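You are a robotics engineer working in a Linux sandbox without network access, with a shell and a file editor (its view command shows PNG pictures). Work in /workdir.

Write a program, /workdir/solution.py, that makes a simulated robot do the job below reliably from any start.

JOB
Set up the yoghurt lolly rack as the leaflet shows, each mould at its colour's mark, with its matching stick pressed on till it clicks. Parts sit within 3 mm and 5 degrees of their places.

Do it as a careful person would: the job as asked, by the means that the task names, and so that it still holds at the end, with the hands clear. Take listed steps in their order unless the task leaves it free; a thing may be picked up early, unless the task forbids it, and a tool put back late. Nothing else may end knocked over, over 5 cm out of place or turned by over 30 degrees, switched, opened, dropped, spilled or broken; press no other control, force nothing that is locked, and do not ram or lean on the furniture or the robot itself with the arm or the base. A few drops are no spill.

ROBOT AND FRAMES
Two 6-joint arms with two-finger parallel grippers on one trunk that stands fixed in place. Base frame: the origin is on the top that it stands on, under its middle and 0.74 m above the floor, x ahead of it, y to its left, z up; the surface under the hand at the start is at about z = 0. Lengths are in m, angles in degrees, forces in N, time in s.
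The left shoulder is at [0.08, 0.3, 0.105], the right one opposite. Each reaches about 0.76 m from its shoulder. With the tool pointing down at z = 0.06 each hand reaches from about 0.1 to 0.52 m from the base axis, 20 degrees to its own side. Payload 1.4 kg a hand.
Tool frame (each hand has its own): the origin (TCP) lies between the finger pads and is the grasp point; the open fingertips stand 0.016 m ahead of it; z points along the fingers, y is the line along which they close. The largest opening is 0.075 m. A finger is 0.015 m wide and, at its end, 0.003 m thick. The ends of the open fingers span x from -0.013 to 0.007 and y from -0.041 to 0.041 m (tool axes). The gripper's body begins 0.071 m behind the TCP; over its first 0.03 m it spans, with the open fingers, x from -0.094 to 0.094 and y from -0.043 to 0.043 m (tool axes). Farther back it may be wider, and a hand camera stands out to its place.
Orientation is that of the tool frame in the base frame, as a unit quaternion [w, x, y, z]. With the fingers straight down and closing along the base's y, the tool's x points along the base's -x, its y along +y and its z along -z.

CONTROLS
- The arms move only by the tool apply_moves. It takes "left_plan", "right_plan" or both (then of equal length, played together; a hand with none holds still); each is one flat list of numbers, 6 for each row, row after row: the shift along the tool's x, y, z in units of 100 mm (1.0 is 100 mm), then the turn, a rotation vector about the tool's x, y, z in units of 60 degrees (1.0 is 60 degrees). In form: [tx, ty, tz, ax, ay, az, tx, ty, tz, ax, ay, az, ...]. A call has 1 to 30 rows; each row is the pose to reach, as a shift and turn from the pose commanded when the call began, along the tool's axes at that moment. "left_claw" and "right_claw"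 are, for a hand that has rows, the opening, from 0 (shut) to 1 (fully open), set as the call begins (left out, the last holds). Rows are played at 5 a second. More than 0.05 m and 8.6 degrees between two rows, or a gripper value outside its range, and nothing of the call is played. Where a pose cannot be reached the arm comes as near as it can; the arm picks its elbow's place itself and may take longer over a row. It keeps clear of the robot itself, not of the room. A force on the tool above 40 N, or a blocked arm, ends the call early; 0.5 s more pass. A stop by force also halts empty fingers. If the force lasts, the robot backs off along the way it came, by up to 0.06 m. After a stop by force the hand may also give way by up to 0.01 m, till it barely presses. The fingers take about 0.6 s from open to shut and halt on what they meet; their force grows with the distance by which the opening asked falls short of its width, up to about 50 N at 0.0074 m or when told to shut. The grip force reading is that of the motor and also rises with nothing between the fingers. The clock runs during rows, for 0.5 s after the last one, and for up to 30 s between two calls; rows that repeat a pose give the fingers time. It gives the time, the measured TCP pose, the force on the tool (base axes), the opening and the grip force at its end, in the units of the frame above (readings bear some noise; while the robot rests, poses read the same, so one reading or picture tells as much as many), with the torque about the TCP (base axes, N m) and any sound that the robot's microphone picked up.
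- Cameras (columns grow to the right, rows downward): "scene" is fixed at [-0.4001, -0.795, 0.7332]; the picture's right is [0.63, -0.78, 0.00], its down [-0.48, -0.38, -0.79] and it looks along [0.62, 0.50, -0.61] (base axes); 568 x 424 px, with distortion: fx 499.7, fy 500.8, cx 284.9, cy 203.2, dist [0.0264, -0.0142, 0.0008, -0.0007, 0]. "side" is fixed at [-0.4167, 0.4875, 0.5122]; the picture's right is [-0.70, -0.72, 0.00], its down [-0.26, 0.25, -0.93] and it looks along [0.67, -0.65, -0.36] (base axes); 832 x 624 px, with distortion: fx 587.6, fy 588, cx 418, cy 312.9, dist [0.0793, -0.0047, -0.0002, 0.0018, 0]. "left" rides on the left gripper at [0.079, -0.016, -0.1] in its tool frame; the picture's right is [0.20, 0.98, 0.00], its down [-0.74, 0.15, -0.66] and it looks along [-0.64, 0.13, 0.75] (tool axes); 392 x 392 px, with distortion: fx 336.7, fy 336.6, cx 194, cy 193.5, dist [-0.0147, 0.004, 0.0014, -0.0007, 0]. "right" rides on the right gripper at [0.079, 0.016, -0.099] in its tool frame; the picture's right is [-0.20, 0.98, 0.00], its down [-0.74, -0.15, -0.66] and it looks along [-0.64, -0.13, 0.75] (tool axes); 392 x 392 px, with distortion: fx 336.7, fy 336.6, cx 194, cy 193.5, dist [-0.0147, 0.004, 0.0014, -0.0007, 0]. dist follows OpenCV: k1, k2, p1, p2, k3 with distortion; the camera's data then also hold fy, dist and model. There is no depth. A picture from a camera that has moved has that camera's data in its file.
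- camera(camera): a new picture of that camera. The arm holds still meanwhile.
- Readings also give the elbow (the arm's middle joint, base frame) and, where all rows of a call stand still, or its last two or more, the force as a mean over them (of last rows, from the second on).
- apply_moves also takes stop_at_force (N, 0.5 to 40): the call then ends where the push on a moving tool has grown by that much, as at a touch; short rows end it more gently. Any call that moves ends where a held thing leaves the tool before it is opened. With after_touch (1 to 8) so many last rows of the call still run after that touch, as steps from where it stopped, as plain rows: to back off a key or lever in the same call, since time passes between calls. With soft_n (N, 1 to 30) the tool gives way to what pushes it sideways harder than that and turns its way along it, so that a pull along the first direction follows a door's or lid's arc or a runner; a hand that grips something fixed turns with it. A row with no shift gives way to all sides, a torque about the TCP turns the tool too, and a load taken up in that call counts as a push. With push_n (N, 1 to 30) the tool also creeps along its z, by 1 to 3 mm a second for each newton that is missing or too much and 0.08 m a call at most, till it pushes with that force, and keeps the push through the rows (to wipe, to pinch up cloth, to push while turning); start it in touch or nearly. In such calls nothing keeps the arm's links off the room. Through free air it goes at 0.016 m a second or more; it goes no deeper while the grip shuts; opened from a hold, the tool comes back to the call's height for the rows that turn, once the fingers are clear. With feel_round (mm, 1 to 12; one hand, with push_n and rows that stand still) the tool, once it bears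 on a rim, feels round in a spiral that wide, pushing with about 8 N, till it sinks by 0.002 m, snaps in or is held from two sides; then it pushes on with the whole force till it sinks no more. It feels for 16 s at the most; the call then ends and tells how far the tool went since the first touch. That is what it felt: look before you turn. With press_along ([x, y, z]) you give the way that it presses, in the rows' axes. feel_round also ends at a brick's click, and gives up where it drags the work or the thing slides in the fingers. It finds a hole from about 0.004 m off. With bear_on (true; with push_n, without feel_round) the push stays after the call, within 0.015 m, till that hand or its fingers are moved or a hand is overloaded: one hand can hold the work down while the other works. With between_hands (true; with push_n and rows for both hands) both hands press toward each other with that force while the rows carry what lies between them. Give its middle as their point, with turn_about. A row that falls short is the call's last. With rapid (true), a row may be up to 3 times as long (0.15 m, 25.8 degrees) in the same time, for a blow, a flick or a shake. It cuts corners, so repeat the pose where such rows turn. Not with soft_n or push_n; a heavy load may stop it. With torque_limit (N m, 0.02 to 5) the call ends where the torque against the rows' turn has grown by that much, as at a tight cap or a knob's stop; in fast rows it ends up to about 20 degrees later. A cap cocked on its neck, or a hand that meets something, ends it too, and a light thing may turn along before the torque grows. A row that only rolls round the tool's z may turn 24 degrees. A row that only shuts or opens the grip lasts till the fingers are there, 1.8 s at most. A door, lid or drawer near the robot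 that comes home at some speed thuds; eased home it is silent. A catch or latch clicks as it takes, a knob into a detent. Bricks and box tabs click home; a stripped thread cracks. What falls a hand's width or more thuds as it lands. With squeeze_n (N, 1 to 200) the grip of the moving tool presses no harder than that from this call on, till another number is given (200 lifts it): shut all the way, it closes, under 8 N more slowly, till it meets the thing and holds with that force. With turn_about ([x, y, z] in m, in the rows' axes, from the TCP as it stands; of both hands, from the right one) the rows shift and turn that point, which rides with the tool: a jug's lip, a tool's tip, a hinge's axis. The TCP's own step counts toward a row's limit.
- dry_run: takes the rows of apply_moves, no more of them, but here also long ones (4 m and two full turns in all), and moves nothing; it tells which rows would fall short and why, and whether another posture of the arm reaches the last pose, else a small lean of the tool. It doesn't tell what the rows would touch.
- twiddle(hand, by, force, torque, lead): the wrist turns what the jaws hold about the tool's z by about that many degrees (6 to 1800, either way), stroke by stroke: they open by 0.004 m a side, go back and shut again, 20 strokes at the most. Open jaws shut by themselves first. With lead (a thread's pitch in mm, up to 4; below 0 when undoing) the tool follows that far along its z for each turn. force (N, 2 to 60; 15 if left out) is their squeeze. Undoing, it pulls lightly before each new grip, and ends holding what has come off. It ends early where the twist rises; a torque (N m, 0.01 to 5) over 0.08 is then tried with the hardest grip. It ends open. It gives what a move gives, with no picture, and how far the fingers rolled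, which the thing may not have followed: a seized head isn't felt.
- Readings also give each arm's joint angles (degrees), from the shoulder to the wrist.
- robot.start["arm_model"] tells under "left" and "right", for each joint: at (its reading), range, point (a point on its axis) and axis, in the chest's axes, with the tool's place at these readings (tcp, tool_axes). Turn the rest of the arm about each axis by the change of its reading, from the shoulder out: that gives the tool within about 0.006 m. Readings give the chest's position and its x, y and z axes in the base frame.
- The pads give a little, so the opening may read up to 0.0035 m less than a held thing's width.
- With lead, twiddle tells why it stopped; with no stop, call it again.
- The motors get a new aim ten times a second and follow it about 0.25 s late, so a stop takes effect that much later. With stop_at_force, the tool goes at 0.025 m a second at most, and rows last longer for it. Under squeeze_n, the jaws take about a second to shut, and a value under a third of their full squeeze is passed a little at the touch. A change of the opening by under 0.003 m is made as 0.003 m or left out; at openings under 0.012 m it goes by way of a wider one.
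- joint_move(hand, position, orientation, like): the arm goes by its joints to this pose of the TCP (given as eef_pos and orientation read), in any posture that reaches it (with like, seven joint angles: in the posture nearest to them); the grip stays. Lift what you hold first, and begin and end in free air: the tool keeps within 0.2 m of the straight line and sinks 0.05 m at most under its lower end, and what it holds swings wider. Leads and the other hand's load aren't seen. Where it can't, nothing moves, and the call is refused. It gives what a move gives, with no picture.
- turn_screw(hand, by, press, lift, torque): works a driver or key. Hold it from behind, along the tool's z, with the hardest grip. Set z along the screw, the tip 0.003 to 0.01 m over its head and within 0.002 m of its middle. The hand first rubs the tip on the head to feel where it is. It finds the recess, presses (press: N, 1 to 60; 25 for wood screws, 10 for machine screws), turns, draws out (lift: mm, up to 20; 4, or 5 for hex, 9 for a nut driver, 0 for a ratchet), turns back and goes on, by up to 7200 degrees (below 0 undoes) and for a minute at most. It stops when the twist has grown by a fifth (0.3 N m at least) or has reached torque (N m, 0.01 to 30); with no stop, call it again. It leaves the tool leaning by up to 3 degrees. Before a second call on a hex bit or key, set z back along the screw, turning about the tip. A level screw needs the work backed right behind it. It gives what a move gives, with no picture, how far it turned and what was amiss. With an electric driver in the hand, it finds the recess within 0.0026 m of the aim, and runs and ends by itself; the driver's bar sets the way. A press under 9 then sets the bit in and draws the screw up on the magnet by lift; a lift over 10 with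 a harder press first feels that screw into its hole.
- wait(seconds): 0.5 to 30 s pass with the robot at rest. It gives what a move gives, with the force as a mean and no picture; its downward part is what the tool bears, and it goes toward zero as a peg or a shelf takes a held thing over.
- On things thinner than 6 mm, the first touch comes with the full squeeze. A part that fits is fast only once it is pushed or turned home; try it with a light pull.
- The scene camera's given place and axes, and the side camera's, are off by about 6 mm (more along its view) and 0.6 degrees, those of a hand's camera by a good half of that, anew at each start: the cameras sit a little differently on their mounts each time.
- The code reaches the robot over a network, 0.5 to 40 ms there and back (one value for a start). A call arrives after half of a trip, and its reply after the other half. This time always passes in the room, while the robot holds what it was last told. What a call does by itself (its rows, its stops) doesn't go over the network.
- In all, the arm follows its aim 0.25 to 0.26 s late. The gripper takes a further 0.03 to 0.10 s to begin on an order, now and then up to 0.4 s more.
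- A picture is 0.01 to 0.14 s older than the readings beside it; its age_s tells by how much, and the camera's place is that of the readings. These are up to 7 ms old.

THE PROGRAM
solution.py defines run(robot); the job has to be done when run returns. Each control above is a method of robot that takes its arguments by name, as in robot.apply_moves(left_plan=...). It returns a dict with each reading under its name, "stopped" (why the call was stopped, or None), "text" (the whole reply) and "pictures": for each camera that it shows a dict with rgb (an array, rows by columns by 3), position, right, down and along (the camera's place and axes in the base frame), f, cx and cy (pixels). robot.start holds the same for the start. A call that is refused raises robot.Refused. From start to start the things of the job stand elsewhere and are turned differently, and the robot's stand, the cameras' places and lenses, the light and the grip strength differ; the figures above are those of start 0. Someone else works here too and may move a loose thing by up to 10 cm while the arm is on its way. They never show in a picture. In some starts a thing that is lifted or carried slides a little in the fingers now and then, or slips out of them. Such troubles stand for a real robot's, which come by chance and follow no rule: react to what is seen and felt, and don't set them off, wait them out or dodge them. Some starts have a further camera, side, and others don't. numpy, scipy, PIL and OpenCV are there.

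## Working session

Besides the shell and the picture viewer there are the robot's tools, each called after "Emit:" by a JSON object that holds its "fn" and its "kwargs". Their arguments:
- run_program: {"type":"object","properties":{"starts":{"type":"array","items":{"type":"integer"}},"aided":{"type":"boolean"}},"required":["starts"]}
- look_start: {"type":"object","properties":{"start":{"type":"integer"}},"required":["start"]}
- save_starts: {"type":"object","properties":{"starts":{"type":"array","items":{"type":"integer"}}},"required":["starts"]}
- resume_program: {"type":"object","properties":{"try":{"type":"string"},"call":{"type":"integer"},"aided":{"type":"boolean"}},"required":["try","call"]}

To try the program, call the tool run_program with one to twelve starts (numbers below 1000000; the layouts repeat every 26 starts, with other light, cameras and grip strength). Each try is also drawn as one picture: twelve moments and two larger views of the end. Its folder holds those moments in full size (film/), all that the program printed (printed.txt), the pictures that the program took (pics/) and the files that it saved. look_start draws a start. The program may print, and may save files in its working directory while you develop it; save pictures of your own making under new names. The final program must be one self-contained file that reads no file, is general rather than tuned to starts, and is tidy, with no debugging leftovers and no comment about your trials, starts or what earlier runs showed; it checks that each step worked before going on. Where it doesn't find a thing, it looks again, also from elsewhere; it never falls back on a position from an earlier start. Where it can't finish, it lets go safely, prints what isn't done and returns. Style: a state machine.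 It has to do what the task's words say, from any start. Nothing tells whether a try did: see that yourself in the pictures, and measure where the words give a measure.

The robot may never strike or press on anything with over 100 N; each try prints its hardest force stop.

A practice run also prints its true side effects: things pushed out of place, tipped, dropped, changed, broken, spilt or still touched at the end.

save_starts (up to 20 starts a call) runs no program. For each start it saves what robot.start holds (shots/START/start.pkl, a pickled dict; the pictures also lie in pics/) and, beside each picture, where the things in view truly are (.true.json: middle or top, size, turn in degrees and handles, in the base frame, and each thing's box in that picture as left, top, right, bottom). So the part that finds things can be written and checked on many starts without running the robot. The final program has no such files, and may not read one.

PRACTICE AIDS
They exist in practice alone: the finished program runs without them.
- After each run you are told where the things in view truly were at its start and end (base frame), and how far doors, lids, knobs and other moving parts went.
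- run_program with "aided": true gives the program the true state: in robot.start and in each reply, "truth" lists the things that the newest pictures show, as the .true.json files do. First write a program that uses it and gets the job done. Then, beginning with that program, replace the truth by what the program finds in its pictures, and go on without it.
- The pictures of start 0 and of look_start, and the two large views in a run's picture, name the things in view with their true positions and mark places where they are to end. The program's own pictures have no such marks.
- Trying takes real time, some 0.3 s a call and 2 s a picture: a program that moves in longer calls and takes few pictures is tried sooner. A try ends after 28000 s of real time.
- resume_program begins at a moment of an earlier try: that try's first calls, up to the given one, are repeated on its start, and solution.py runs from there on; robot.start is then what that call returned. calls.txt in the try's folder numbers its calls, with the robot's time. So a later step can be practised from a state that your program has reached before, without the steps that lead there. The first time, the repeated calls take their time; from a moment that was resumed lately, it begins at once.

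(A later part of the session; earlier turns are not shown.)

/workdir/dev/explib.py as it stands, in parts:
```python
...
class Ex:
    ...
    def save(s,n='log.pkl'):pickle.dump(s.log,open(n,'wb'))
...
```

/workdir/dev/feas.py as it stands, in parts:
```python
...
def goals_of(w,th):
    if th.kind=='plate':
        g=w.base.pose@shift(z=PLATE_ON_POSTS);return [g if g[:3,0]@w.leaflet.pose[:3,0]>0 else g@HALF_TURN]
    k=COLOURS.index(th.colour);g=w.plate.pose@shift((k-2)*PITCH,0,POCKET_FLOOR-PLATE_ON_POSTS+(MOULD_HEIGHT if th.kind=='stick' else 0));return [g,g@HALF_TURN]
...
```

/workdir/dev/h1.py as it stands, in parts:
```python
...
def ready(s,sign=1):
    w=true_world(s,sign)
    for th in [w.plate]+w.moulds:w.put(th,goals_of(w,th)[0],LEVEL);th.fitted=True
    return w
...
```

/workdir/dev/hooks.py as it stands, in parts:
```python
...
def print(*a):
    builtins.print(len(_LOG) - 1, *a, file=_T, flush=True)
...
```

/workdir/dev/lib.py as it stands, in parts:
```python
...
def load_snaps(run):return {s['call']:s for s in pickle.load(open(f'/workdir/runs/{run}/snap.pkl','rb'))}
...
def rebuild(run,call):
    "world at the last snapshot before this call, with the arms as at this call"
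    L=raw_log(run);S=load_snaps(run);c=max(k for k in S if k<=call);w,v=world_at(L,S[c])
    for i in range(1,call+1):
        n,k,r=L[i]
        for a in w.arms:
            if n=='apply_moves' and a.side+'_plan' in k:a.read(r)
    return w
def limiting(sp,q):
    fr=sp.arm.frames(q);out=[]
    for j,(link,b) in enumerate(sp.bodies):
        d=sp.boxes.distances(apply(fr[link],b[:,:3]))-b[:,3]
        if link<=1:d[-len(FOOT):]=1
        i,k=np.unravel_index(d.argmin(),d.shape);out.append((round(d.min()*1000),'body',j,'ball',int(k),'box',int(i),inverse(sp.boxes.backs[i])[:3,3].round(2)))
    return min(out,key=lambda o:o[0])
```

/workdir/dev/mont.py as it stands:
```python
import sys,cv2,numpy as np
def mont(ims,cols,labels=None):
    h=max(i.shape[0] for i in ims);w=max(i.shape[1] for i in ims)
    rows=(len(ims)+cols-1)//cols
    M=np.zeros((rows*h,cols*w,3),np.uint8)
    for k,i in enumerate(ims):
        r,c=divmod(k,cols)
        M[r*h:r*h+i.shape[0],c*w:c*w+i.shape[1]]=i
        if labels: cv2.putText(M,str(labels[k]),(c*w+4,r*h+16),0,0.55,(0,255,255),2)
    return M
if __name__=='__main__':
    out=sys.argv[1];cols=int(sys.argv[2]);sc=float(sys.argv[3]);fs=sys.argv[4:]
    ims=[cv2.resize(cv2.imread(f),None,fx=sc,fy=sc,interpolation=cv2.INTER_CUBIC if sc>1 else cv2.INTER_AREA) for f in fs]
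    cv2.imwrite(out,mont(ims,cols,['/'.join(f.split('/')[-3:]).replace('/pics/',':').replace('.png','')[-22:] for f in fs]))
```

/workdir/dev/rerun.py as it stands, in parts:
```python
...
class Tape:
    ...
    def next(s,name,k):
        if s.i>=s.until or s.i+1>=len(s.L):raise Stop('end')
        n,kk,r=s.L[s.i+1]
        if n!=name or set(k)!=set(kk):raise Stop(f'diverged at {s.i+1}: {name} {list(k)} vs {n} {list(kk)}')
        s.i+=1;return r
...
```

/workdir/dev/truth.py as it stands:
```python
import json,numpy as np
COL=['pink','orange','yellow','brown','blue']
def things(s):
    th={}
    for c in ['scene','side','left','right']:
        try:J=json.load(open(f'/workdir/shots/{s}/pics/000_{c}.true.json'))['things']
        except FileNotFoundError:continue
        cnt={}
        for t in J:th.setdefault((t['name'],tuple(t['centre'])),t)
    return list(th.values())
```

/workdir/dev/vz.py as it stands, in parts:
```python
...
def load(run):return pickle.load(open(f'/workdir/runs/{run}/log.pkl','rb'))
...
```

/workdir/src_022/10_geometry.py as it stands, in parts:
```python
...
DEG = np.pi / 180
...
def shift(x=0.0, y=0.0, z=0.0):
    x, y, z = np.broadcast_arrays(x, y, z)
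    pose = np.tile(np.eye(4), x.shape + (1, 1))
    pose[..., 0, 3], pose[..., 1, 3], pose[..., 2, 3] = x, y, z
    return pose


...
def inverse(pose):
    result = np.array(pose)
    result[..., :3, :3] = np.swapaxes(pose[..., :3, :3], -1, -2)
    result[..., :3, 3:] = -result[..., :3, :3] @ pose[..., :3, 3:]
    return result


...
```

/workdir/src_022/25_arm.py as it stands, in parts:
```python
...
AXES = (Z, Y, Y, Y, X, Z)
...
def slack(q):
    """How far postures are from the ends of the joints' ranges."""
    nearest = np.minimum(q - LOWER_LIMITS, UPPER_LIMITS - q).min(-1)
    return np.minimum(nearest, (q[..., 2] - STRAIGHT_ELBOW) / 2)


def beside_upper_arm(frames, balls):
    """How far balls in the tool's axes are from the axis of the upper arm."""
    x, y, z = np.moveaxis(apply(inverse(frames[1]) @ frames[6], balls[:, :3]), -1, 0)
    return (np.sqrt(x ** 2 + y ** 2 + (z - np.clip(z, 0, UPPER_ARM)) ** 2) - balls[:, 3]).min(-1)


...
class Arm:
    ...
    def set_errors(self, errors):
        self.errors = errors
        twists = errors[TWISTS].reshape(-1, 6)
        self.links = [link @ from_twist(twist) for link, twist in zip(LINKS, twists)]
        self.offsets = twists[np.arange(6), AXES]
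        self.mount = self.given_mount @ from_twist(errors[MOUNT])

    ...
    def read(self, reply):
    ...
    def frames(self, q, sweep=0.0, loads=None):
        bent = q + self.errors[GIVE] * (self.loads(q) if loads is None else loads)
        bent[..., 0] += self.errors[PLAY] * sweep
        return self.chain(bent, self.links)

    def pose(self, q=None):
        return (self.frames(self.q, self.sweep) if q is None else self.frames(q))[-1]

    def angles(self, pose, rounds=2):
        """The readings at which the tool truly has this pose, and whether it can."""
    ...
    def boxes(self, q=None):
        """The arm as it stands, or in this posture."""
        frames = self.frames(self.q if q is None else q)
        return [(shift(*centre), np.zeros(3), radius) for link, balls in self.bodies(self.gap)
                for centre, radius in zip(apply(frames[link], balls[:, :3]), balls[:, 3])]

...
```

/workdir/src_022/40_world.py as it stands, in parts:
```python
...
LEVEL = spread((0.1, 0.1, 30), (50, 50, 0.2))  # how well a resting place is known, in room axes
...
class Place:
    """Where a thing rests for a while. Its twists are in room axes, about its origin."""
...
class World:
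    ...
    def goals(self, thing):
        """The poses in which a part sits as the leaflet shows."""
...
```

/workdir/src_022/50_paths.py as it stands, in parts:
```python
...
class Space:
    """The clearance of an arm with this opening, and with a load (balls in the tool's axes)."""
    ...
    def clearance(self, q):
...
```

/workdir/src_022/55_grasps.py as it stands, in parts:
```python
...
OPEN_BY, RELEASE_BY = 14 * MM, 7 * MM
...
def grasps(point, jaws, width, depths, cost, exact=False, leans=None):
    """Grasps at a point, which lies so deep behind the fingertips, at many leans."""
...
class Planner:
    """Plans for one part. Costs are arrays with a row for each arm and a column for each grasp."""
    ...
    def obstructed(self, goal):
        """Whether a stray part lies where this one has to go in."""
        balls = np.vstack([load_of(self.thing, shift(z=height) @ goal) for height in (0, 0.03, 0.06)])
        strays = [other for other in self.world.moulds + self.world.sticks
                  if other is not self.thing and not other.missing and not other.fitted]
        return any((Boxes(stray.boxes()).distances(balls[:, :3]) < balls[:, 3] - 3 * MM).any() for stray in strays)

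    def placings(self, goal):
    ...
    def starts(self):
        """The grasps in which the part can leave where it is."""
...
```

View /workdir/tmp/a.png

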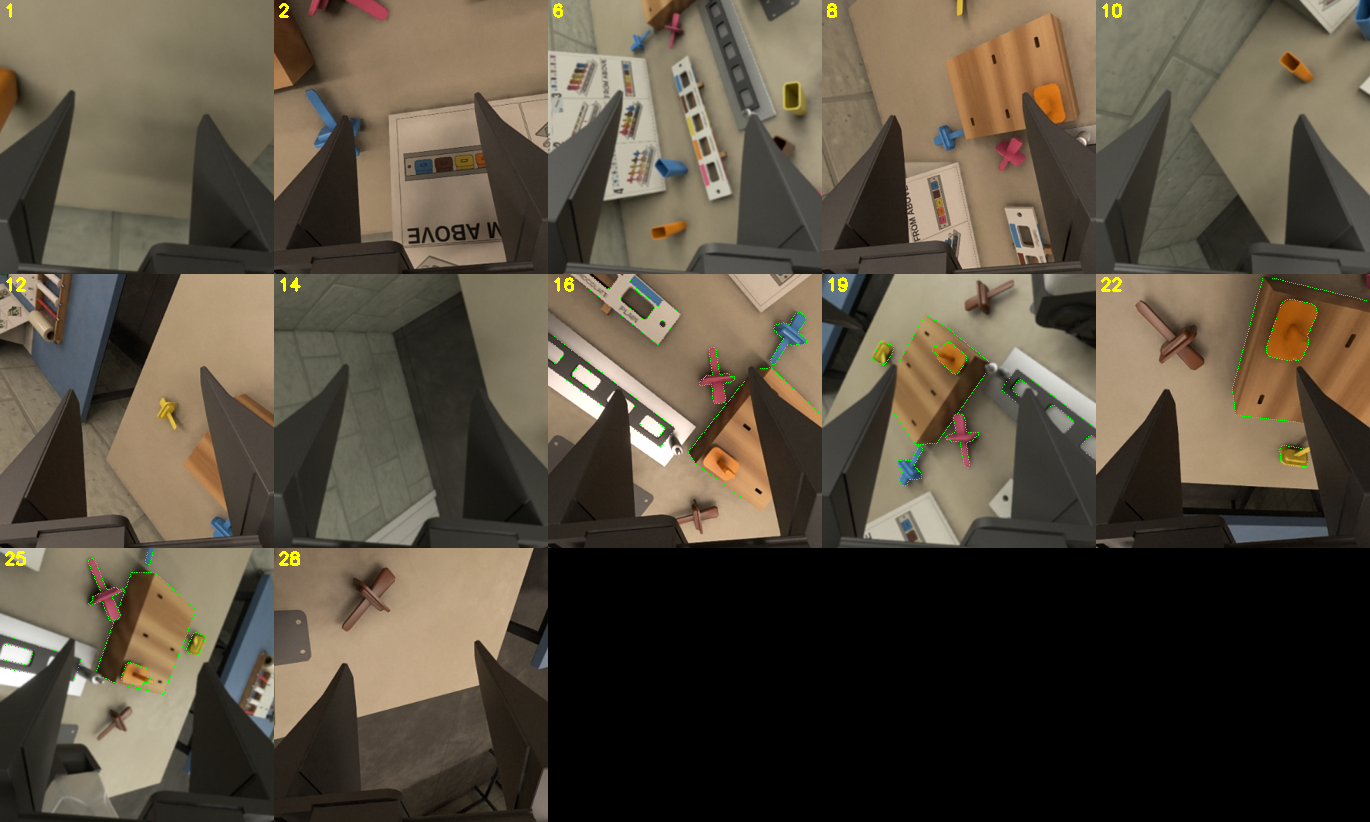

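```bash
cd /workdir && cat > dev/p36.py <<'E'
exec(open('/workdir/dev/lib.py').read())
run,call,name=sys.argv[1],int(sys.argv[2]),sys.argv[3]
w=rebuild(run,call);th=next(t for t in w.things if t.name==name)
for t in w.sticks:t.clicked=t.fitted
P=Planner(w,th)
print('feet',[a.foot[:3,3] for a in w.arms],'pose',th.pose[:3,3])
s=P.starts();print('starts',np.isfinite(s).sum(1),s.min(1))
for g in w.goals(th):
    c=P.placings(g);print('goal',g[:3,3],'placings',np.isfinite(c).sum(1),c.min(1),'obstr',P.obstructed(g))
    for a in w.arms:
        G=P.grasps[P.grasps['exact']];lean=np.arccos(np.clip(-G['pose'][:,2,2],-1,1))/DEG
        ok=[a.angles(shift(z=z)@g@G['pose']@shift(z=b),1)[1] for z,b in((0,0),(0,-.03),(.061,0))]
        allok=np.all(ok,0);print(a.side,'r %.3f'%np.linalg.norm((g[:3,3]-a.foot[:3,3])[:2]),[o.sum() for o in ok],allok.sum(),np.unique(lean[allok].round()))
        for i in np.flatnonzero(allok)[:: max(1,allok.sum()//6)]:
            sp=Space(w,a,G['width'][i]+RELEASE_BY,but=[th],more=th.boxes(g),alone=True)
            for z,b in((0,0),(0,-.03),(.061,0)):
                q=a.angles(shift(z=z)@g@G['pose'][i]@shift(z=b),1)[0];print('    ',round(lean[i]),z,b,round(sp.clearance(q[None])[0]*1000,1),end='')
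            print()
E
python dev/p36.py 022_start36 604 'blue stick'; grep -n "blue" runs/018_start10/trace.txt | cut -c1-120 | head -30; cat src/25_arm.py | sed -n 1,199p
```

```text
feet [array([0.06, 0.3 , 0.  ]), array([ 0.06, -0.3 ,  0.  ])] pose [ 0.437 -0.416  0.017]
starts [ 0 15] [inf  1.]
goal [ 0.174 -0.32   0.091] placings [0 0] [inf inf] obstr False
left r 0.630 [np.int64(33), np.int64(33), np.int64(31)] 28 [ 54.  60.  66.  72.  78.  84.  90.  96. 102. 108.]
     108 0 0 -40.7     108 0 -0.03 -39.3     108 0.061 0 -24.6
     84 0 0 -24.4     84 0 -0.03 -27.9     84 0.061 0 -8.5
     60 0 0 -19.3     60 0 -0.03 -4.7     60 0.061 0 8.6
     96 0 0 -27.1     96 0 -0.03 -25.2     96 0.061 0 -22.6
     72 0 0 -20.8     72 0 -0.03 -22.0     72 0.061 0 -6.9
     102 0 0 -29.5     102 0 -0.03 -28.3     102 0.061 0 -21.2
     78 0 0 -20.8     78 0 -0.03 -20.9     78 0.061 0 -10.3
right r 0.116 [np.int64(121), np.int64(44), np.int64(33)] 26 [ 6. 12. 18. 24. 30. 36. 42.]
     42 0 0 -46.5     42 0 -0.03 -19.8     42 0.061 0 4.4
     18 0 0 -14.2     18 0 -0.03 -1.4     18 0.061 0 17.2
     36 0 0 -28.9     36 0 -0.03 -13.1     36 0.061 0 12.5
     12 0 0 -5.8     12 0 -0.03 6.0     12 0.061 0 20.2
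     30 0 0 -20.2     30 0 -0.03 -6.3     30 0.061 0 17.0
     42 0 0 -30.7     42 0 -0.03 -9.3     42 0.061 0 4.7
     18 0 0 -5.3     18 0 -0.03 6.3     18 0.061 0 22.7
goal [ 0.174 -0.32   0.091] placings [0 0] [inf inf] obstr False
left r 0.630 [np.int64(33), np.int64(33), np.int64(31)] 28 [ 54.  60.  66.  72.  78.  84.  90.  96. 102. 108.]
     108 0 0 -40.7     108 0 -0.03 -39.3     108 0.061 0 -24.6
     84 0 0 -24.4     84 0 -0.03 -27.9     84 0.061 0 -8.5
     60 0 0 -19.3     60 0 -0.03 -4.7     60 0.061 0 8.6
     96 0 0 -27.1     96 0 -0.03 -25.2     96 0.061 0 -22.6
     72 0 0 -20.8     72 0 -0.03 -22.0     72 0.061 0 -6.9
     102 0 0 -29.5     102 0 -0.03 -28.3     102 0.061 0 -21.2
     78 0 0 -20.8     78 0 -0.03 -20.9     78 0.061 0 -10.3
right r 0.116 [np.int64(121), np.int64(44), np.int64(33)] 26 [ 6. 12. 18. 24. 30. 36. 42.]
     42 0 0 -46.5     42 0 -0.03 -19.8     42 0.061 0 4.4
     18 0 0 -14.2     18 0 -0.03 -1.4     18 0.061 0 17.2
     36 0 0 -28.9     36 0 -0.03 -13.1     36 0.061 0 12.5
     12 0 0 -5.8     12 0 -0.03 6.0     12 0.061 0 20.2
     30 0 0 -20.2     30 0 -0.03 -6.3     30 0.061 0 17.0
     42 0 0 -30.7     42 0 -0.03 -9.3     42 0.061 0 4.7
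     18 0 0 -5.3     18 0 -0.03 6.3     18 0.061 0 22.7
10:14 found blue mould [ 0.423  0.041 -0.   ] up 1.00 None
11:14 found blue stick [ 0.461 -0.396  0.017] up -0.02 None
152:427 > locate blue mould r None
154:427 > reach blue mould r None
155:432 > take blue mould r None
156:436 blue mould taken [0.2 0.  0.  1.3 0.2 0.8] gap 47.0 True
157:438 > carry blue mould r 589.0
160:443 > align blue mould r 601.1
161:449 > lower blue mould r 608.8
162:455 > release blue mould r 615.6
163:460 blue mould rests [ 0.6 -0.2 -4.1 -0.7 -2.1  2.9] False False False
164:460 > locate blue mould r None
166:460 > reach blue mould r None
167:465 > take blue mould r None
168:469 blue mould taken [ 0.2 -0.3 -0.1  0.6 -0.8 -1.5] gap 25.4 True
169:471 > carry blue mould r 636.6
172:475 > align blue mould r 644.5
173:480 > lower blue mould r 650.7
174:490 blue mould down [ 0.9  1.8 -0.2 -0.4  0.7  5. ]
175:490 > ease blue mould r None
176:491 > lower blue mould r 660.0
177:501 blue mould down [ 1.9 -0.   0.1 -0.1  0.6  2.2]
178:501 > release blue mould r None
179:506 blue mould rests [ 0.7 -0.1 -0.3  0.7  0.4  0.6] False True False
364:826 > locate blue stick r None
366:826 > reach blue stick r None
367:831 > take blue stick r None
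368:837 blue stick taken [ 0.3 -0.4  0.1  0.2 -0.7 -0.8] gap 10.8 True
369:839 > carry blue stick r 1135.3
372:845 > align blue stick r 1150.6


# --------------------------------------------------------------------------
# An arm: its ideal kinematics, its errors, and the room that it takes up.
# --------------------------------------------------------------------------

UPPER_ARM, FOREARM, WRIST = 0.264, (-0.06, 0.245), 0.074
SHOULDER = (0.02, 0.105)
AXES = (Z, Y, Y, Y, X, Z)
LINKS = (shift(), shift(SHOULDER[0], 0, SHOULDER[1]), shift(z=UPPER_ARM),
         shift(FOREARM[0], 0, FOREARM[1]), shift(z=WRIST), shift(), shift(0.044, 0, 0.1663))
LOWER_LIMITS = np.array([-145, -86, 5, -87, -87, -117]) * DEG
UPPER_LIMITS = np.array([145, 116, 172, 87, 87, 117]) * DEG
STRAIGHT_ELBOW = 8 * DEG - np.arctan2(*FOREARM)
MASSES = ((1, 1.47, (0, 0, 0.132)), (2, 0.98, (-0.03, 0, 0.122)), (3, 0.47, (0, 0, 0.059)),
          (5, 1.05, (0.002, 0, 0.045)))  # link, kg, centre
OPEN = 0.075

# An arm's errors: a twist before each joint and before the tool, the camera's
# place on its mount, each joint's give under load, and the first joint's play.
TWISTS, MOUNT, GIVE, PLAY, ERROR_COUNT = slice(0, 42), slice(42, 48), slice(48, 54), 54, 55
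USUAL_ERRORS = np.r_[np.zeros(48), np.array([0, 0.02, 0.2, 0.2, 0.8, 0, -0.08]) * DEG]
ERROR_SPREAD = np.r_[
    spread((0.7, 0.7, 2.2), (2, 2, 2)), np.tile(spread((0.4, 2.2, 0.4), 1.5), 3),
    spread((2.2, 0.4, 0.4), 1.5), spread((0.4, 0.4, 2.2), 1.5), spread(0.2, 1),
    spread(0.5, (3, 3, 5)), np.array([0.001, 0.08, 0.2, 0.3, 0.5, 0.3, 0.06]) * DEG]

# Balls that cover the links, and the hand in the tool's axes, with some room to spare.
LINK_BALLS = (
    (1, np.vstack([beads((0, 0, 0, 42), 0, 1), beads((0, 0, 53, 52), (0, 0, 264, 52), 5)])),
    (2, np.vstack([beads((-52, 0, 5, 54), (-60, 0, 200, 42), 5), beads((-60, 0, 245, 48), 0, 1)])),
    (3, np.vstack([beads((0, 0, 74, 41), (-60, 0, 74, 41), 3), beads((-45, 0, 30, 35), 0, 1)])),
    (6, np.vstack([beads((-44, 0, -135, 35), (-44, 0, -108, 35), 2), beads((0, 0, -125, 11), (50, 0, -112, 11), 3),
                   beads((-80, 0, -97, 20), 0, 1)]
        + [beads((x, -41, -78, 11), (x, 41, -78, 11), 5) for x in (-85, -57, -30, -5)])),
)
CAMERA_BALL = 24 * MM
COARSE_BALLS = (*LINK_BALLS[:3], (6, np.array([(-44, 0, -90, 75), (79, 0, -99, 40), (-10, 0, -25, 65)]) * MM))
COARSE_RADII = np.concatenate([balls[:, 3] for _, balls in COARSE_BALLS])
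FINGER_BALLS = np.vstack([
    beads((3.5, 1.6, 14.5, 1.7), (-6, 1.6, 14.5, 1.7), 3), beads((6, 2.3, 7, 2.5), (5, 3.6, -10, 3.8), 4),
    beads((-11, 2, 6, 2.2), (-25, 2.8, -11, 3), 3), beads((-33, 4, -22, 4), (-62, 7, -50, 8), 4),
    beads((1, 5, -20, 6), (-4, 9, -46, 10), 3), beads((-17, 4, -24, 5), (-33, 8, -44, 9), 2),
    beads((-4, 12, -61, 12), (-78, 12, -61, 12), 5), beads((-89, 5, -58, 5.5), (-89, 17, -58, 5.5), 2)])
ROUGH_HAND = np.array([(0, 0, 5, 13), (-12, 0, -16, 20), (-8, 0, -48, 28), (-50, 0, -52, 28), (-15, 0, -85, 42),
                       (-70, 0, -85, 42), (-44, 0, -160, 50), (35, 0, -115, 14), (79, 0, -99, 28)]) * MM
HAND_EXTREMES = mirrored(np.array([(0, 0, 15, 1), (79, 0, -99, 14), (-89, 20, -58, 6), (-80, 0, -97, 20),
                                   (-85, 41, -78, 11), (-5, 41, -78, 11)]) * MM, Y)


def finger_balls(gap):
    return mirrored(FINGER_BALLS + [0, gap / 2, 0, 0], Y)


def slack(q):
    """How far postures are from the ends of the joints' ranges."""
    nearest = np.minimum(q - LOWER_LIMITS, UPPER_LIMITS - q).min(-1)
    return np.minimum(nearest, (q[..., 2] - STRAIGHT_ELBOW) / 2)


def beside_upper_arm(frames, balls):
    """How far balls in the tool's axes are from the axis of the upper arm."""
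    x, y, z = np.moveaxis(apply(inverse(frames[1]) @ frames[6], balls[:, :3]), -1, 0)
    return (np.sqrt(x ** 2 + y ** 2 + (z - np.clip(z, 0, UPPER_ARM)) ** 2) - balls[:, 3]).min(-1)


def camera_pose(picture):
    left, _, right = np.linalg.svd(np.array([picture[axis] for axis in ("right", "down", "along")]).T)
    pose = shift(*picture["position"])
    pose[:3, :3] = left @ right
    return pose


class Arm:
    """Joint angles are those that the motors read; poses are true ones."""

    def __init__(self, side, start):
        self.side = side
        self.foot = shift(*start["arm_model"][side]["point"][0][:2])
        self.swing_sign = start["arm_model"][side]["axis"][0][Z]
        self.given_mount = inverse(self.read_pose(start)) @ camera_pose(start["pictures"][side])
        self.q, self.sweep = np.zeros(6), 0.0
        self.held = None
        self.offering = None  # the grasp and the grip in which it holds a part out for the other hand
        self.strain = np.zeros(6)  # by how much its joints have been told to press on
        self.set_errors(USUAL_ERRORS)
        self.read(start)

    def set_errors(self, errors):
        self.errors = errors
        twists = errors[TWISTS].reshape(-1, 6)
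        self.links = [link @ from_twist(twist) for link, twist in zip(LINKS, twists)]
        self.offsets = twists[np.arange(6), AXES]
        self.mount = self.given_mount @ from_twist(errors[MOUNT])

    def read_pose(self, reply):
        w, *vector = reply[self.side + "_orientation"]
        rotation = unit(np.array(vector)) * 2 * np.arctan2(np.linalg.norm(vector), w)
        return from_twist(np.r_[rotation, reply[self.side + "_eef_pos"]])

    def read(self, reply):
        self.reading = self.read_pose(reply)
        q = self.ideal_angles(self.reading, self.swing_sign * reply[self.side + "_joint angles"][0] * DEG)
        if abs(q[0] - self.q[0]) > 0.3 * DEG:
            self.sweep = np.sign(q[0] - self.q[0])
        self.q = q
        self.gap = reply[self.side + "_finger_gap"]
        self.force = np.array(reply[self.side + "_contact_force"])

    def chain(self, q, links):
        frames, frame = [], self.foot
        for index, axis in enumerate(AXES):
            frame = frame @ links[index] @ turn(axis, q[..., index])
            frames.append(frame)
        return frames + [frame @ links[-1]]

    def ideal_pose(self, q):
        return self.chain(q, LINKS)[-1]

    def ideal_angles(self, pose, known_swing=None):
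        """Closed-form inverse kinematics; an arm that falls short has a straight elbow."""
        wrist = inverse(self.foot) @ pose @ inverse(LINKS[-1])
        swing = np.arctan2(wrist[..., Y, 3], wrist[..., X, 3])
        if known_swing is not None and np.cos(swing - known_swing) < 0:  # the wrist is behind the axis
            swing -= np.copysign(np.pi, swing)
        local = turn(Z, -swing) @ wrist
        lean = -np.arcsin(np.clip(local[..., 1, 2], -1, 1))
        pitch = np.arctan2(local[..., 0, 2], local[..., 2, 2]) % (2 * np.pi)
        rest = turn(X, -lean) @ turn(Y, -pitch) @ local
        out = local[..., X, 3] - SHOULDER[0] - WRIST * np.sin(pitch)
        up = local[..., Z, 3] - SHOULDER[1] - WRIST * np.cos(pitch)
        forearm = np.hypot(*FOREARM)
        bend = np.arccos(np.clip((out ** 2 + up ** 2 - UPPER_ARM ** 2 - forearm ** 2)
                                 / (2 * UPPER_ARM * forearm), -1, 1))
        shoulder = np.arctan2(out, up) - np.arctan2(forearm * np.sin(bend),
                                                    UPPER_ARM + forearm * np.cos(bend))
        elbow = bend - np.arctan2(*FOREARM)
        return np.stack([swing, shoulder, elbow, pitch - shoulder - elbow, lean,
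                         np.arctan2(rest[..., 1, 0], rest[..., 0, 0])], -1)

    def loads(self, q):
        """The torque of gravity about each joint."""
        frames = self.chain(q, LINKS)
        torques = np.zeros(np.shape(q))
        for link, mass, centre in MASSES:
            point = frames[link] @ np.r_[centre, 1]
            for joint in range(1, link + 1):
                lever, axis = point - frames[joint][..., 3], frames[joint][..., AXES[joint]]
                torques[..., joint] += 9.81 * mass * (lever[..., 0] * axis[..., 1]
                                                      - lever[..., 1] * axis[..., 0])
        return torques

    def frames(self, q, sweep=0.0, loads=None):
        bent = q + self.errors[GIVE] * (self.loads(q) if loads is None else loads)
        bent[..., 0] += self.errors[PLAY] * sweep
        return self.chain(bent, self.links)

    def pose(self, q=None):
        return (self.frames(self.q, self.sweep) if q is None else self.frames(q))[-1]

    def angles(self, pose, rounds=2):
        """The readings at which the tool truly has this pose, and whether it can."""
        aim = self.ideal_angles(pose)
        q = aim - self.offsets
        for _ in range(rounds):
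            step = aim - self.ideal_angles(self.pose(q))
            q = q + step / np.maximum(1, np.abs(step).max(-1, keepdims=True) / 0.1)
            q += np.maximum(STRAIGHT_ELBOW - 3 * DEG - q[..., 2:3], 0) * [0, -0.5, 1, -0.5, 0, 0]
        return q, (slack(q) > 0) & (aim[..., 2] > STRAIGHT_ELBOW)

    def camera_jacobian(self, q, sweep, loads):
        """The camera's true pose, and how it moves in its own axes with each error."""
        frames = self.frames(q, sweep, loads)
        camera = frames[-1] @ self.mount
        back = inverse(camera)
        blocks = [adjoint(back @ frame @ link) for frame, link in zip([self.foot] + frames, self.links)]
        joints = np.stack([block[:, axis] for block, axis in zip(blocks, AXES)], 1)
        return camera, np.hstack(blocks + [np.eye(6), joints * loads, joints[:, :1] * sweep])

    def bodies(self, gap):
        """The groups of balls that make up the arm, each with the link that carries it."""
        camera = np.r_[self.given_mount[:3, 3], CAMERA_BALL][None]
        return [*LINK_BALLS, (6, camera), (6, finger_balls(gap))]

    def centres(self, q):
        """Where the coarse balls are in these postures."""
        frames = self.frames(q)
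        return np.concatenate([apply(frames[link], balls[:, :3]) for link, balls in COARSE_BALLS], -2)

    def boxes(self, q=None):
        """The arm as it stands, or in this posture."""
        frames = self.frames(self.q if q is None else q)
        return [(shift(*centre), np.zeros(3), radius) for link, balls in self.bodies(self.gap)
                for centre, radius in zip(apply(frames[link], balls[:, :3]), balls[:, 3])]

    def distances(self, postures, other, route):
        """For each of its postures, how near the other arm comes along a route."""
        apart = self.centres(postures)[:, :, None, None] - other.centres(route)
        return (np.linalg.norm(apart, axis=-1) - COARSE_RADII[:, None, None] - COARSE_RADII).min((1, 2, 3))
```

```bash
cd /workdir && cat > dev/p36b.py <<'E'
exec(open('/workdir/dev/lib.py').read())
run,call,name=sys.argv[1],int(sys.argv[2]),sys.argv[3]
w=rebuild(run,call);th=next(t for t in w.things if t.name==name)
for t in w.sticks:t.clicked=t.fitted
P=Planner(w,th);g=w.goals(th)[0];a=w.arms[1]
print((a.offsets/DEG).round(1),(a.errors[:6]*U).round(1))
G=P.grasps[P.grasps['exact']];lean=np.arccos(np.clip(-G['pose'][:,2,2],-1,1))/DEG
for i in range(len(G)):
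    if lean[i]>31:continue
    sp=Space(w,a,G['width'][i]+RELEASE_BY,but=[th],more=th.boxes(g),alone=True)
    R=[a.angles(shift(z=z)@g@G['pose'][i]@shift(z=b),1) for z,b in((0,0),(0,-.015),(0,-.03),(.03,0),(.061,0))]
    cl=[sp.clearance(q[None])[0]*1000 for q,_ in R];sl=[slack(q)/DEG for q,_ in R]
    if min(sl)>-8 and min(cl)>-8:
        q=R[0][0];fr=a.frames(q)
        print(i,round(G['width'][i]*1000),(G['pose'][i][:3,3]*1000).round(),round(lean[i]),'cl',np.round(cl),'sl',np.round(sl),(R[np.argmin(sl)][0]/DEG).round(),limiting(sp,q)[:7],'wrist %.0f'%((inverse(fr[0])@fr[4])[0,3]*1000),'fold %.0f'%(1000*min(beside_upper_arm(fr,b) for l,b in sp.bodies if l==6)))
E
python dev/p36b.py 022_start36 604 'blue stick'
```

```text
[-1.9 -0.5 -0.2  4.8  0.2  2.2] [ 0.2 -0.3 -1.9  0.4 -1.3 -3. ]
17 8 [-1.  0. 27.] 18 cl [ 3.  3.  4.  4. 30.] sl [ 6.  2. -1. -0. -6.] [ -3. -31. 112.  93.  17.  84.] (3, 'body', 5, 'ball', 45, 'box', 48) wrist 115 fold 82
18 8 [-1.  0. 27.] 12 cl [ 3.  3.  4.  4. 30.] sl [ 7.  4.  1.  1. -5.] [-12. -31. 112.  92.  11.  75.] (3, 'body', 5, 'ball', 45, 'box', 48) wrist 118 fold 82
19 8 [-0.  0. 27.] 6 cl [ 3.  3.  4.  4. 30.] sl [ 8.  5.  2.  2. -4.] [-21. -30. 112.  91.   5.  67.] (3, 'body', 5, 'ball', 45, 'box', 48) wrist 123 fold 83
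20 8 [-0.  0. 27.] 0 cl [ 3.  3.  4.  4. 30.] sl [ 8.  5.  2.  2. -4.] [-28. -29. 112.  91.  -1.  60.] (3, 'body', 5, 'ball', 45, 'box', 48) wrist 130 fold 84
21 8 [ 0.  0. 27.] 6 cl [ 3.  3.  4.  4. 30.] sl [ 8.  4.  1.  1. -5.] [-34. -26. 113.  92.  -6.  53.] (3, 'body', 5, 'ball', 45, 'box', 48) wrist 139 fold 86
22 8 [ 1.  0. 27.] 12 cl [ 3.  3.  4.  4. 30.] sl [ 7.  4.  0.  0. -6.] [-39. -23. 113.  93. -10.  47.] (3, 'body', 5, 'ball', 45, 'box', 48) wrist 149 fold 84
23 8 [ 1.  0. 27.] 18 cl [ 3.  3.  3.  4. 30.] sl [ 6.  3. -1. -1. -8.] [-44. -20. 114.  95. -14.  42.] (3, 'body', 5, 'ball', 45, 'box', 48) wrist 159 fold 83
59 8 [ 1. -0. 27.] 12 cl [ 3.  3.  4.  4. 30.] sl [ 4.  1. -2. -2. -8.] [ -5. -31. 112.  95. -14. -97.] (3, 'body', 5, 'ball', 50, 'box', 48) wrist 115 fold 83
60 8 [ 0. -0. 27.] 6 cl [ 3.  3.  4.  4. 30.] sl [ 6.  3. -0. -0. -6.] [  4. -31. 113.  93.  -8. -88.] (3, 'body', 5, 'ball', 50, 'box', 48) wrist 115 fold 83
61 8 [ 0. -0. 27.] 0 cl [ 3.  3.  4.  4. 30.] sl [ 7.  4.  1.  1. -5.] [ 13. -31. 113.  92.  -2. -80.] (3, 'body', 5, 'ball', 50, 'box', 48) wrist 118 fold 83
62 8 [-0.  0. 27.] 6 cl [ 3.  3.  4.  4. 30.] sl [ 7.  4.  1.  1. -5.] [ 21. -30. 114.  92.   4. -72.] (3, 'body', 5, 'ball', 50, 'box', 48) wrist 123 fold 84
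63 8 [-1.  0. 27.] 12 cl [ 3.  3.  4.  4. 30.] sl [ 7.  3.  0.  0. -6.] [ 28. -28. 115.  93.   9. -64.] (3, 'body', 5, 'ball', 28, 'box', 48) wrist 130 fold 82
64 8 [-1.  0. 27.] 18 cl [ 3.  3.  3.  4. 30.] sl [ 6.  3. -0. -1. -7.] [ 34. -26. 116.  94.  14. -58.] (3, 'body', 5, 'ball', 28, 'box', 48) wrist 138 fold 79
100 8 [-2.  0. 38.] 12 cl [ 3.  3. 12. 13. 30.] sl [ 5.  2. -1. -1. -7.] [-12. -30. 109.  94.  11.  76.] (3, 'body', 5, 'ball', 49, 'box', 48) wrist 118 fold 84
101 8 [-1.  0. 38.] 6 cl [ 3.  3. 13. 13. 30.] sl [ 6.  3. -0. -0. -6.] [-20. -29. 109.  93.   5.  67.] (3, 'body', 5, 'ball', 49, 'box', 48) wrist 123 fold 85
102 8 [-0.  0. 38.] 0 cl [ 3.  3. 13. 13. 30.] sl [ 6.  3. -0. -0. -7.] [-28. -28. 109.  94.  -1.  60.] (3, 'body', 5, 'ball', 49, 'box', 48) wrist 130 fold 86
103 8 [ 1.  0. 38.] 6 cl [ 3.  3. 13. 13. 30.] sl [ 5.  2. -1. -1. -7.] [-34. -25. 110.  94.  -6.  53.] (3, 'body', 5, 'ball', 49, 'box', 48) wrist 140 fold 88
143 8 [ 0. -0. 38.] 0 cl [ 3.  3. 13. 13. 30.] sl [ 4.  1. -2. -2. -8.] [ 13. -30. 110.  95.  -2. -80.] (3, 'body', 5, 'ball', 50, 'box', 48) wrist 118 fold 85
144 8 [-1.  0. 38.] 6 cl [ 3.  3. 13. 13. 30.] sl [ 5.  2. -1. -1. -8.] [ 21. -29. 111.  95.   4. -71.] (3, 'body', 5, 'ball', 50, 'box', 48) wrist 123 fold 86
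183 21 [-0. -0. 27.] 6 cl [-5.  1.  4.  3. 19.] sl [14. 11.  8.  8.  2.] [ -7. -28. 111.  85.  -2.  -9.] (3, 'body', 5, 'ball', 42, 'box', 48) wrist 142 fold 35
184 21 [-0. -0. 27.] 0 cl [-1.  3.  4.  4. 18.] sl [12.  9.  5.  5. -1.] [ -6. -23. 109.  88.  -1.  -9.] (3, 'body', 5, 'ball', 42, 'box', 48) wrist 159 fold 39
185 21 [ 0.  0. 27.] 6 cl [ 2.  3.  4.  3. 18.] sl [ 9.  6.  3.  3. -4.] [ -6. -18. 108.  91.  -1.  -8.] (3, 'body', 5, 'ball', 44, 'box', 48) wrist 177 fold 42
186 21 [ 0.  1. 27.] 12 cl [ 3.  3.  4.  3. 16.] sl [ 7.  4.  1.  0. -7.] [ -5. -13. 106.  94.  -0.  -8.] (3, 'body', 5, 'ball', 46, 'box', 48) wrist 193 fold 44
264 21 [-0. -1. 34.] 12 cl [-6.  0.  6.  9. 20.] sl [15. 12.  8.  9.  3.] [ -8. -32. 111.  84.  -3. -10.] (3, 'body', 5, 'ball', 42, 'box', 48) wrist 123 fold 34
265 21 [-0. -1. 34.] 6 cl [-2.  3.  9.  9. 20.] sl [13.  9.  6.  7.  0.] [ -7. -27. 109.  87.  -2.  -9.] (3, 'body', 5, 'ball', 42, 'box', 48) wrist 141 fold 38
266 21 [-0. -0. 34.] 0 cl [ 2.  3. 10.  9. 20.] sl [10.  7.  4.  4. -3.] [ -6. -22. 107.  90.  -1.  -9.] (3, 'body', 5, 'ball', 42, 'box', 48) wrist 159 fold 42
267 21 [ 0.  1. 34.] 6 cl [ 3.  3.  9.  9. 19.] sl [ 8.  5.  2.  1. -5.] [ -6. -17. 106.  92.  -1.  -8.] (3, 'body', 5, 'ball', 46, 'box', 48) wrist 177 fold 44
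346 21 [-0. -2. 38.] 12 cl [-4.  2.  7. 10. 21.] sl [14. 11.  7.  8.  2.] [ -8. -32. 110.  85.  -3. -10.] (3, 'body', 5, 'ball', 42, 'box', 48) wrist 122 fold 36
347 21 [-0. -1. 38.] 6 cl [-0.  3. 11. 12. 21.] sl [12.  9.  5.  6. -1.] [ -7. -27. 108.  88.  -2.  -9.] (3, 'body', 5, 'ball', 42, 'box', 48) wrist 141 fold 40
348 21 [-0. -0. 38.] 0 cl [ 3.  3. 13. 13. 20.] sl [ 9.  6.  3.  3. -3.] [ -6. -22. 106.  90.  -1.  -9.] (3, 'body', 5, 'ball', 42, 'box', 48) wrist 159 fold 43
349 21 [ 0.  1. 38.] 6 cl [ 3.  3. 13. 13. 19.] sl [ 7.  4.  1.  1. -6.] [ -6. -17. 104.  93.  -1.  -8.] (3, 'body', 5, 'ball', 48, 'box', 48) wrist 177 fold 46
429 8 [-1.  0. 44.] 6 cl [ 3.  5. 18. 19. 30.] sl [ 5.  1. -2. -1. -7.] [-20. -29. 107.  94.   5.  67.] (3, 'body', 5, 'ball', 29, 'box', 48) wrist 123 fold 87
430 8 [-0.  0. 44.] 0 cl [ 3.  5. 19. 19. 30.] sl [ 5.  1. -2. -2. -8.] [-28. -27. 108.  95.  -1.  60.] (3, 'body', 5, 'ball', 51, 'box', 48) wrist 130 fold 88
509 21 [-0. -3. 44.] 18 cl [-5.  1.  6. 10. 23.] sl [15. 12.  8. 10.  4.] [-10. -37. 111.  83.  -4. -11.] (3, 'body', 5, 'ball', 42, 'box', 48) wrist 104 fold 35
510 21 [-0. -2. 44.] 12 cl [-1.  5. 10. 12. 23.] sl [13. 10.  6.  7.  1.] [ -8. -31. 108.  86.  -3. -10.] (3, 'body', 5, 'ball', 42, 'box', 48) wrist 122 fold 39
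511 21 [-0. -1. 44.] 6 cl [ 2.  5. 13. 14. 22.] sl [11.  7.  4.  4. -2.] [ -7. -26. 106.  89.  -2.  -9.] (3, 'body', 5, 'ball', 42, 'box', 48) wrist 141 fold 42
512 21 [-0. -0. 44.] 0 cl [ 3.  5. 15. 15. 21.] sl [ 8.  5.  2.  2. -5.] [ -6. -21. 104.  92.  -1.  -9.] (3, 'body', 5, 'ball', 42, 'box', 48) wrist 159 fold 45
513 21 [ 0.  1. 44.] 6 cl [ 3.  5. 16. 15. 20.] sl [ 6.  3. -1. -1. -7.] [ -6. -17. 103.  94.  -1.  -8.] (3, 'body', 5, 'ball', 38, 'box', 48) wrist 177 fold 47
```

```bash
cd /workdir && cat feas.sh; cat dev/h1.py; python - <<'E'
import pickle
s=pickle.load(open('/workdir/shots/0/start.pkl','rb'));print(s['arm_model']['right']['range'])
exec(open('/workdir/dev/lib.py').read())
import glob
O=[]
for d in sorted(glob.glob('/workdir/runs/02[02]_*')+glob.glob('/workdir/runs/01[68]_*')):
    run=d.split('/')[-1]
    try:S=load_snaps(run)
    except Exception:continue
    O+=list(S[max(S)]['errors'])
O=np.array(O);np.save('/workdir/tmp_errors.npy',O);off=O[:,:42].reshape(-1,7,6)[:,np.arange(6),AXES]/DEG
print(len(O),off.mean(0),off.std(0),off.min(0),off.max(0))
E
mv tmp_errors.npy dev/errors.npy; sed -n 1,103p src/20_parts.py | sed -n 5,98p
```

```text
cd /workdir; (python dev/feas.py $(seq 0 2 25) > tmp/f0.txt 2>&1 &  python dev/feas.py $(seq 1 2 25) > tmp/f1.txt 2>&1; wait); cat tmp/f0.txt tmp/f1.txt | sort -n
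exec(open('/workdir/dev/feas.py').read().split("if __name__")[0])
def ready(s,sign=1):
    w=true_world(s,sign)
    for th in [w.plate]+w.moulds:w.put(th,goals_of(w,th)[0],LEVEL);th.fitted=True
    return w
def desc(g):return (g['pose'][:3,3]*1000).round(),g['pose'][:3,2].round(1),'x',g['pose'][:3,0].round(1),round(g['width']*1000)
if __name__=='__main__':
    w=ready(8);th=min(w.sticks,key=lambda t:t.pose[1,3]);G=goals_of(w,th);print(th.pose[:3,3],G[0][:3,3])
    P=Planner(w,th);F=np.min([P.placings(g) for g in G],0);print('finals',(F+P.fees).min(1),np.isfinite(F).sum(1))
    cost,arm,g,to=P.plan(G);pose=th.pose@g['pose']
    for k in range(3):
        print(cost,arm.side,desc(g),to is None or to[:3,3])
        w.take(th,arm,g,inverse(g['pose']));arm.q=arm.angles(pose)[0];arm.gap=g['width']
        cost,taker,g,to=Planner(w,th).plan(G)
        if not np.isfinite(cost):print('none');break
        w.let_go(th,to)
        if taker is arm:break
        arm=taker;pose=to@g['pose']
[[-148.0, 173.0], [-88.0, 118.0], [0.0, 0.0], [2.0, 175.0], [-88.0, 88.0], [2.0, 178.0], [-118.0, 118.0]]
82 [ 0.     0.074 -0.793  0.544 -0.129 -0.051] [1.177 0.405 0.649 1.707 1.344 2.666] [-2.562 -0.759 -2.447 -3.638 -3.207 -6.065] [2.983 0.825 0.974 5.485 2.698 6.333]
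# --------------------------------------------------------------------------

COLOURS = ("pink", "orange", "yellow", "brown", "blue")  # along the plate's x
PITCH = 64 * MM
SLOTS = {colour: (index - 2) * PITCH for index, colour in enumerate(COLOURS)}
PLATE_ON_REST, PLATE_ON_POSTS, PLATE_THICKNESS = 14 * MM, 50 * MM, 8 * MM
POCKET_FLOOR = 6 * MM
MOULD_HEIGHT = 85 * MM
BLOCK_HEIGHT = 56 * MM
PLUG_DEPTH = 6.5 * MM
LEAFLET_LEAN = 30 * DEG
SHEET = shift(z=5 * MM) @ turn(X, np.pi / 2 - LEAFLET_LEAN) @ shift(y=0.1485)  # in the leaflet
HALF_TURN = turn(Z, np.pi)


def box(size, centre, lean=0.0, radius=0.0):
    """A box with rounded corners: its pose, its half sizes and its radius."""
    return turn(X, lean) @ shift(*np.multiply(centre, MM)), np.multiply(size, MM / 2), radius * MM


def corners_of(part):
    pose, half, _ = part
    return apply(pose, half * list(itertools.product((-1, 1), repeat=3)))


def ring(length, width, radius, z, steps=4):
    angles = (np.arange(4)[:, None] + np.linspace(0, 1, steps)) * np.pi / 2
    corners = np.array([(1, 1), (-1, 1), (-1, -1), (1, -1)])[:, None] * [
        length / 2 - radius, width / 2 - radius]
    points = (corners + radius * np.stack([np.cos(angles), np.sin(angles)], -1)).reshape(-1, 2)
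    return np.c_[points, np.full(len(points), z)] * MM


def beads(start, end, count):
    """A row of balls (x, y, z, radius)."""
    return np.linspace(start, end, count) * MM


def mirrored(balls, *axes):
    for axis in axes:
        balls = np.vstack([balls, balls * np.where(np.arange(4) == axis, -1, 1)])
    return np.unique(balls, axis=0)


BOXES = {
    "mould": [box((43, 23, 42), (0, 0, 21)), box((48.5, 27.2, 43), (0, 0, 63.5))],
    "stick": [box((55.6, 34.3, 3.6), (0, 0, 1.8)), box((44, 21, 6.5), (0, 0, -3.25)),
              box((12, 3.4, 50), (0, 0, -30.6)), box((21, 7.7, 36), (0, 0, 21.5))],
    "plate": [box((374, 58, 8), (0, 0, 4))],
    "base": [box((380, 90, 6), (0, 0, 3)), box((320, 40, 14), (0, 0, 7))]
            + [box(size, (x, 0, size[2] / 2)) for x in (-174, 174)
               for size in ((18, 18, 50), (8, 8, 66))],
    "rest": [box((10, 80, 14), (x, 0, 7)) for x in (-97, 97)],
    "block": [box((150, 190, 56), (0, 0, 28))],
    "leaflet": [box((420, 40, 297), (0, 20, 148.5), lean=-LEAFLET_LEAN),
                box((420, 150, 60), (0, 118, 30)), box((4000, 400, 4000), (0, 400, 0))],
}

BALLS = {
    "mould": mirrored(np.vstack([beads((9, 0, 10, 10), (11, 0, 72, 13.5), 6),
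                                 beads((21, 10, 82, 3), (15.5, 6.5, 3, 3), 2)]), X, Y),
    "stick": mirrored(np.vstack([beads((24, 13, 1.8, 3), (0, 14, 1.8, 3), 3),
                                 beads((25, 0, 1.8, 3), (14, 0, -1, 6), 2),
                                 beads((3, 0, -12, 3), (2, 0, -53, 3), 5),
                                 beads((6, 0, 12, 4), (6, 0, 35.5, 4), 3)]), X, Y),
    "plate": mirrored(np.vstack([beads((0, y, 4, 4), (183, y, 4, 4), 14)
                                 for y in (0, 12, 25)]), X, Y),
}

# Convex pieces, whose joint outline is what a camera sees of a part.
PIECES = {
    "mould": [np.vstack([ring(37.4, 19.4, 5, 0), ring(48.5, 27.2, 6.9, 84.6)])],
    "stick": [np.vstack([ring(55.6, 34.3, 8.2, 0), ring(55.6, 34.3, 8.2, 3.6)]),
              np.vstack([ring(44.9, 21.9, 4, 0), ring(39.3, 18.5, 4, -6.5)]),
              np.vstack([ring(12.1, 3.4, 1.5, 0, 2), ring(12.1, 3.4, 1.5, -51.6, 2),
                         ring(8, 2.4, 1, -55.6, 2)]),
              np.vstack([ring(18.1, 7.9, 2.5, 3.6, 3), ring(21.9, 7.7, 2.5, 35.4, 3),
                         ring(15.6, 6.3, 2, 39.5, 3)])],
}

MARKS = {colour: [ring(53, 13, 0, 8, 1) + [x, 0.0216, 0],
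                  np.vstack([ring(53, 1, 0, z, 1) for z in (0, 8)]) + [x, -0.029, 0]]
         for colour, x in SLOTS.items()}

FINGER = np.array([(4.8, 0.3, 16.3), (5.9, 2.6, 15.8), (-6.5, -0.2, 14.9), (8.9, -0.1, 8.3),
                   (6.1, 7.3, -11.2), (-25.9, 0.7, -7.3), (10.2, 4.3, -68), (5.3, 25.3, -54.5),
                   (-67.1, 2.7, -54.4), (4.4, 25.5, -68)]) * MM


def finger_pieces(gap):
    fingers = [(FINGER + [0, gap / 2, 0]) * [1, side, 1] for side in (1, -1)]
    return [piece for finger in fingers for piece in (finger[:6], finger[3:])]
```

```bash
cd /workdir && cat dev/feas.py; cat > dev/mc.py <<'E'
exec(open('/workdir/dev/h1.py').read().split('\nif __name__')[0])
E=np.load('/workdir/dev/errors.npy')
def randomise(w,seed):
    r=np.random.default_rng(seed)
    for a in w.arms:
        e=E[r.integers(len(E))].copy();e[:42]=np.where(r.random()<.5,1,-1)*e[:42];e[:3]=0;a.set_errors(e)
if __name__=='__main__':
  for s in map(int,sys.argv[2:]):
    w=ready(s);bad=collections.Counter() if 0 else {}
    for k in range(int(sys.argv[1])):
        randomise(w,k)
        for step in (w.moulds,w.sticks):
            keep=[(t.place,t.fitted) for t in w.things]
            if step is w.sticks:
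                for t in w.sticks:t.place=Place(goals_of(w,t)[0],LEVEL);t.fitted=True
            for th in (step[0],step[1],step[3],step[4]):
                P=Planner(w,th);G=goals_of(w,th)
                if not any(np.isfinite(P.placings(g)).any() for g in G):bad.setdefault(th.name,[]).append(k)
            for t,(p,f) in zip(w.things,keep):t.place,t.fitted=p,f
    print(s,bad,flush=True)
E
time python dev/mc.py 4 10
```

```text
exec(open('/workdir/dev/lib.py').read())
def true_world(s,sign=1):
    w=World(start_of(s));T=true_things(s);ms=list(w.moulds);ss=list(w.sticks);rng=np.random.default_rng(s+100*sign+1000);rng.shuffle(ms);rng.shuffle(ss)
    for t in T:
        n=t['name'];x,y,z=t['centre']
        th={'rack base':w.base,'slotted plate':w.plate,'stick block':w.block,'leaflet':w.leaflet,'plate rest':w.rest}.get(n) or (ms if n=='lolly mould' else ss).pop()
        p=true_pose(t)
        if p is None:p=flat(x,y,t['yaw']*DEG+(sign<0)*np.pi)@resting(th.kind,turn(X,(t['tilt'] if th.kind=='stick' else 92.6)*DEG))
        w.put(th,p,LEVEL)
    if not w.rest.place:w.put(w.rest,shift(z=-.014)@w.plate.pose,LEVEL)
    return w
def goals_of(w,th):
    if th.kind=='plate':
        g=w.base.pose@shift(z=PLATE_ON_POSTS);return [g if g[:3,0]@w.leaflet.pose[:3,0]>0 else g@HALF_TURN]
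    k=COLOURS.index(th.colour);g=w.plate.pose@shift((k-2)*PITCH,0,POCKET_FLOOR-PLATE_ON_POSTS+(MOULD_HEIGHT if th.kind=='stick' else 0));return [g,g@HALF_TURN]
if __name__=='__main__':
  for s in map(int,sys.argv[1:]):
    w=true_world(s);out=[];t0=time.time()
    for group in([w.plate],w.moulds,w.sticks):
        todo=list(group);fails=0;n={}
        if group is w.sticks:todo.sort(key=lambda t:(t.pose[2,2]>.9))
        while todo and fails<len(todo):
            th=todo[0];G=goals_of(w,th);origin=th.pose
            cost,arm,g,to=Planner(w,th).plan(G);n[th]=n.get(th,0)+1
            if not np.isfinite(cost) or n[th]>4:todo.append(todo.pop(0));fails+=1;continue
            sk=difference(shift(),g['skew'])[1]/DEG
            o=f"{th.kind[0]}{'' if th.pose[2,2]>.9 else '_'}{cost:.0f}"+(f'[{sk:.0f}]' if sk>0 else '');fails=0;pose=th.pose@g['pose']
            for k in range(5):
                o+=arm.side[0].upper();w.take(th,arm,g,inverse(g['pose']));arm.q=arm.angles(pose)[0];arm.gap=g['width']
                cost,taker,g,to=Planner(w,th).plan(G)
                if not np.isfinite(cost):o+='!';to=origin
                w.let_go(th,to)
                if taker is arm or not np.isfinite(cost):break
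                arm=taker;pose=to@g['pose']
            home=any(np.allclose(to,x) for x in G);lean=np.arccos(np.clip(-g['pose'][2,2],-1,1))/DEG
            out.append(o+(('/%d'%lean if lean>25 else '') if home else '>'))
            if home:todo.pop(0);th.fitted=True
        for th in todo:
            out+=[f'FAIL({th.kind} {th.pose[:3,3].round(2)} up{th.pose[2,2]:.1f})']
    print(s,'%.0fs'%(time.time()-t0),' '.join(o for o in out if not(len(o)==3 and o[1] in '012')),flush=True)
10 {'blue stick': [2, 3]}
real	0m2.261s
user	0m2.073s
sys	0m0.158s
```

```bash
cd /workdir && (python dev/mc.py 30 $(seq 0 2 25) > tmp/f0.txt 2>&1 &  python dev/mc.py 30 $(seq 1 2 25) > tmp/f1.txt 2>&1; wait); cat tmp/f0.txt tmp/f1.txt | sort -n | grep -v "{}"
```

```text
10 {'blue stick': [2, 3, 9, 11, 17, 21, 24, 28], 'blue mould': [11, 21]}
```

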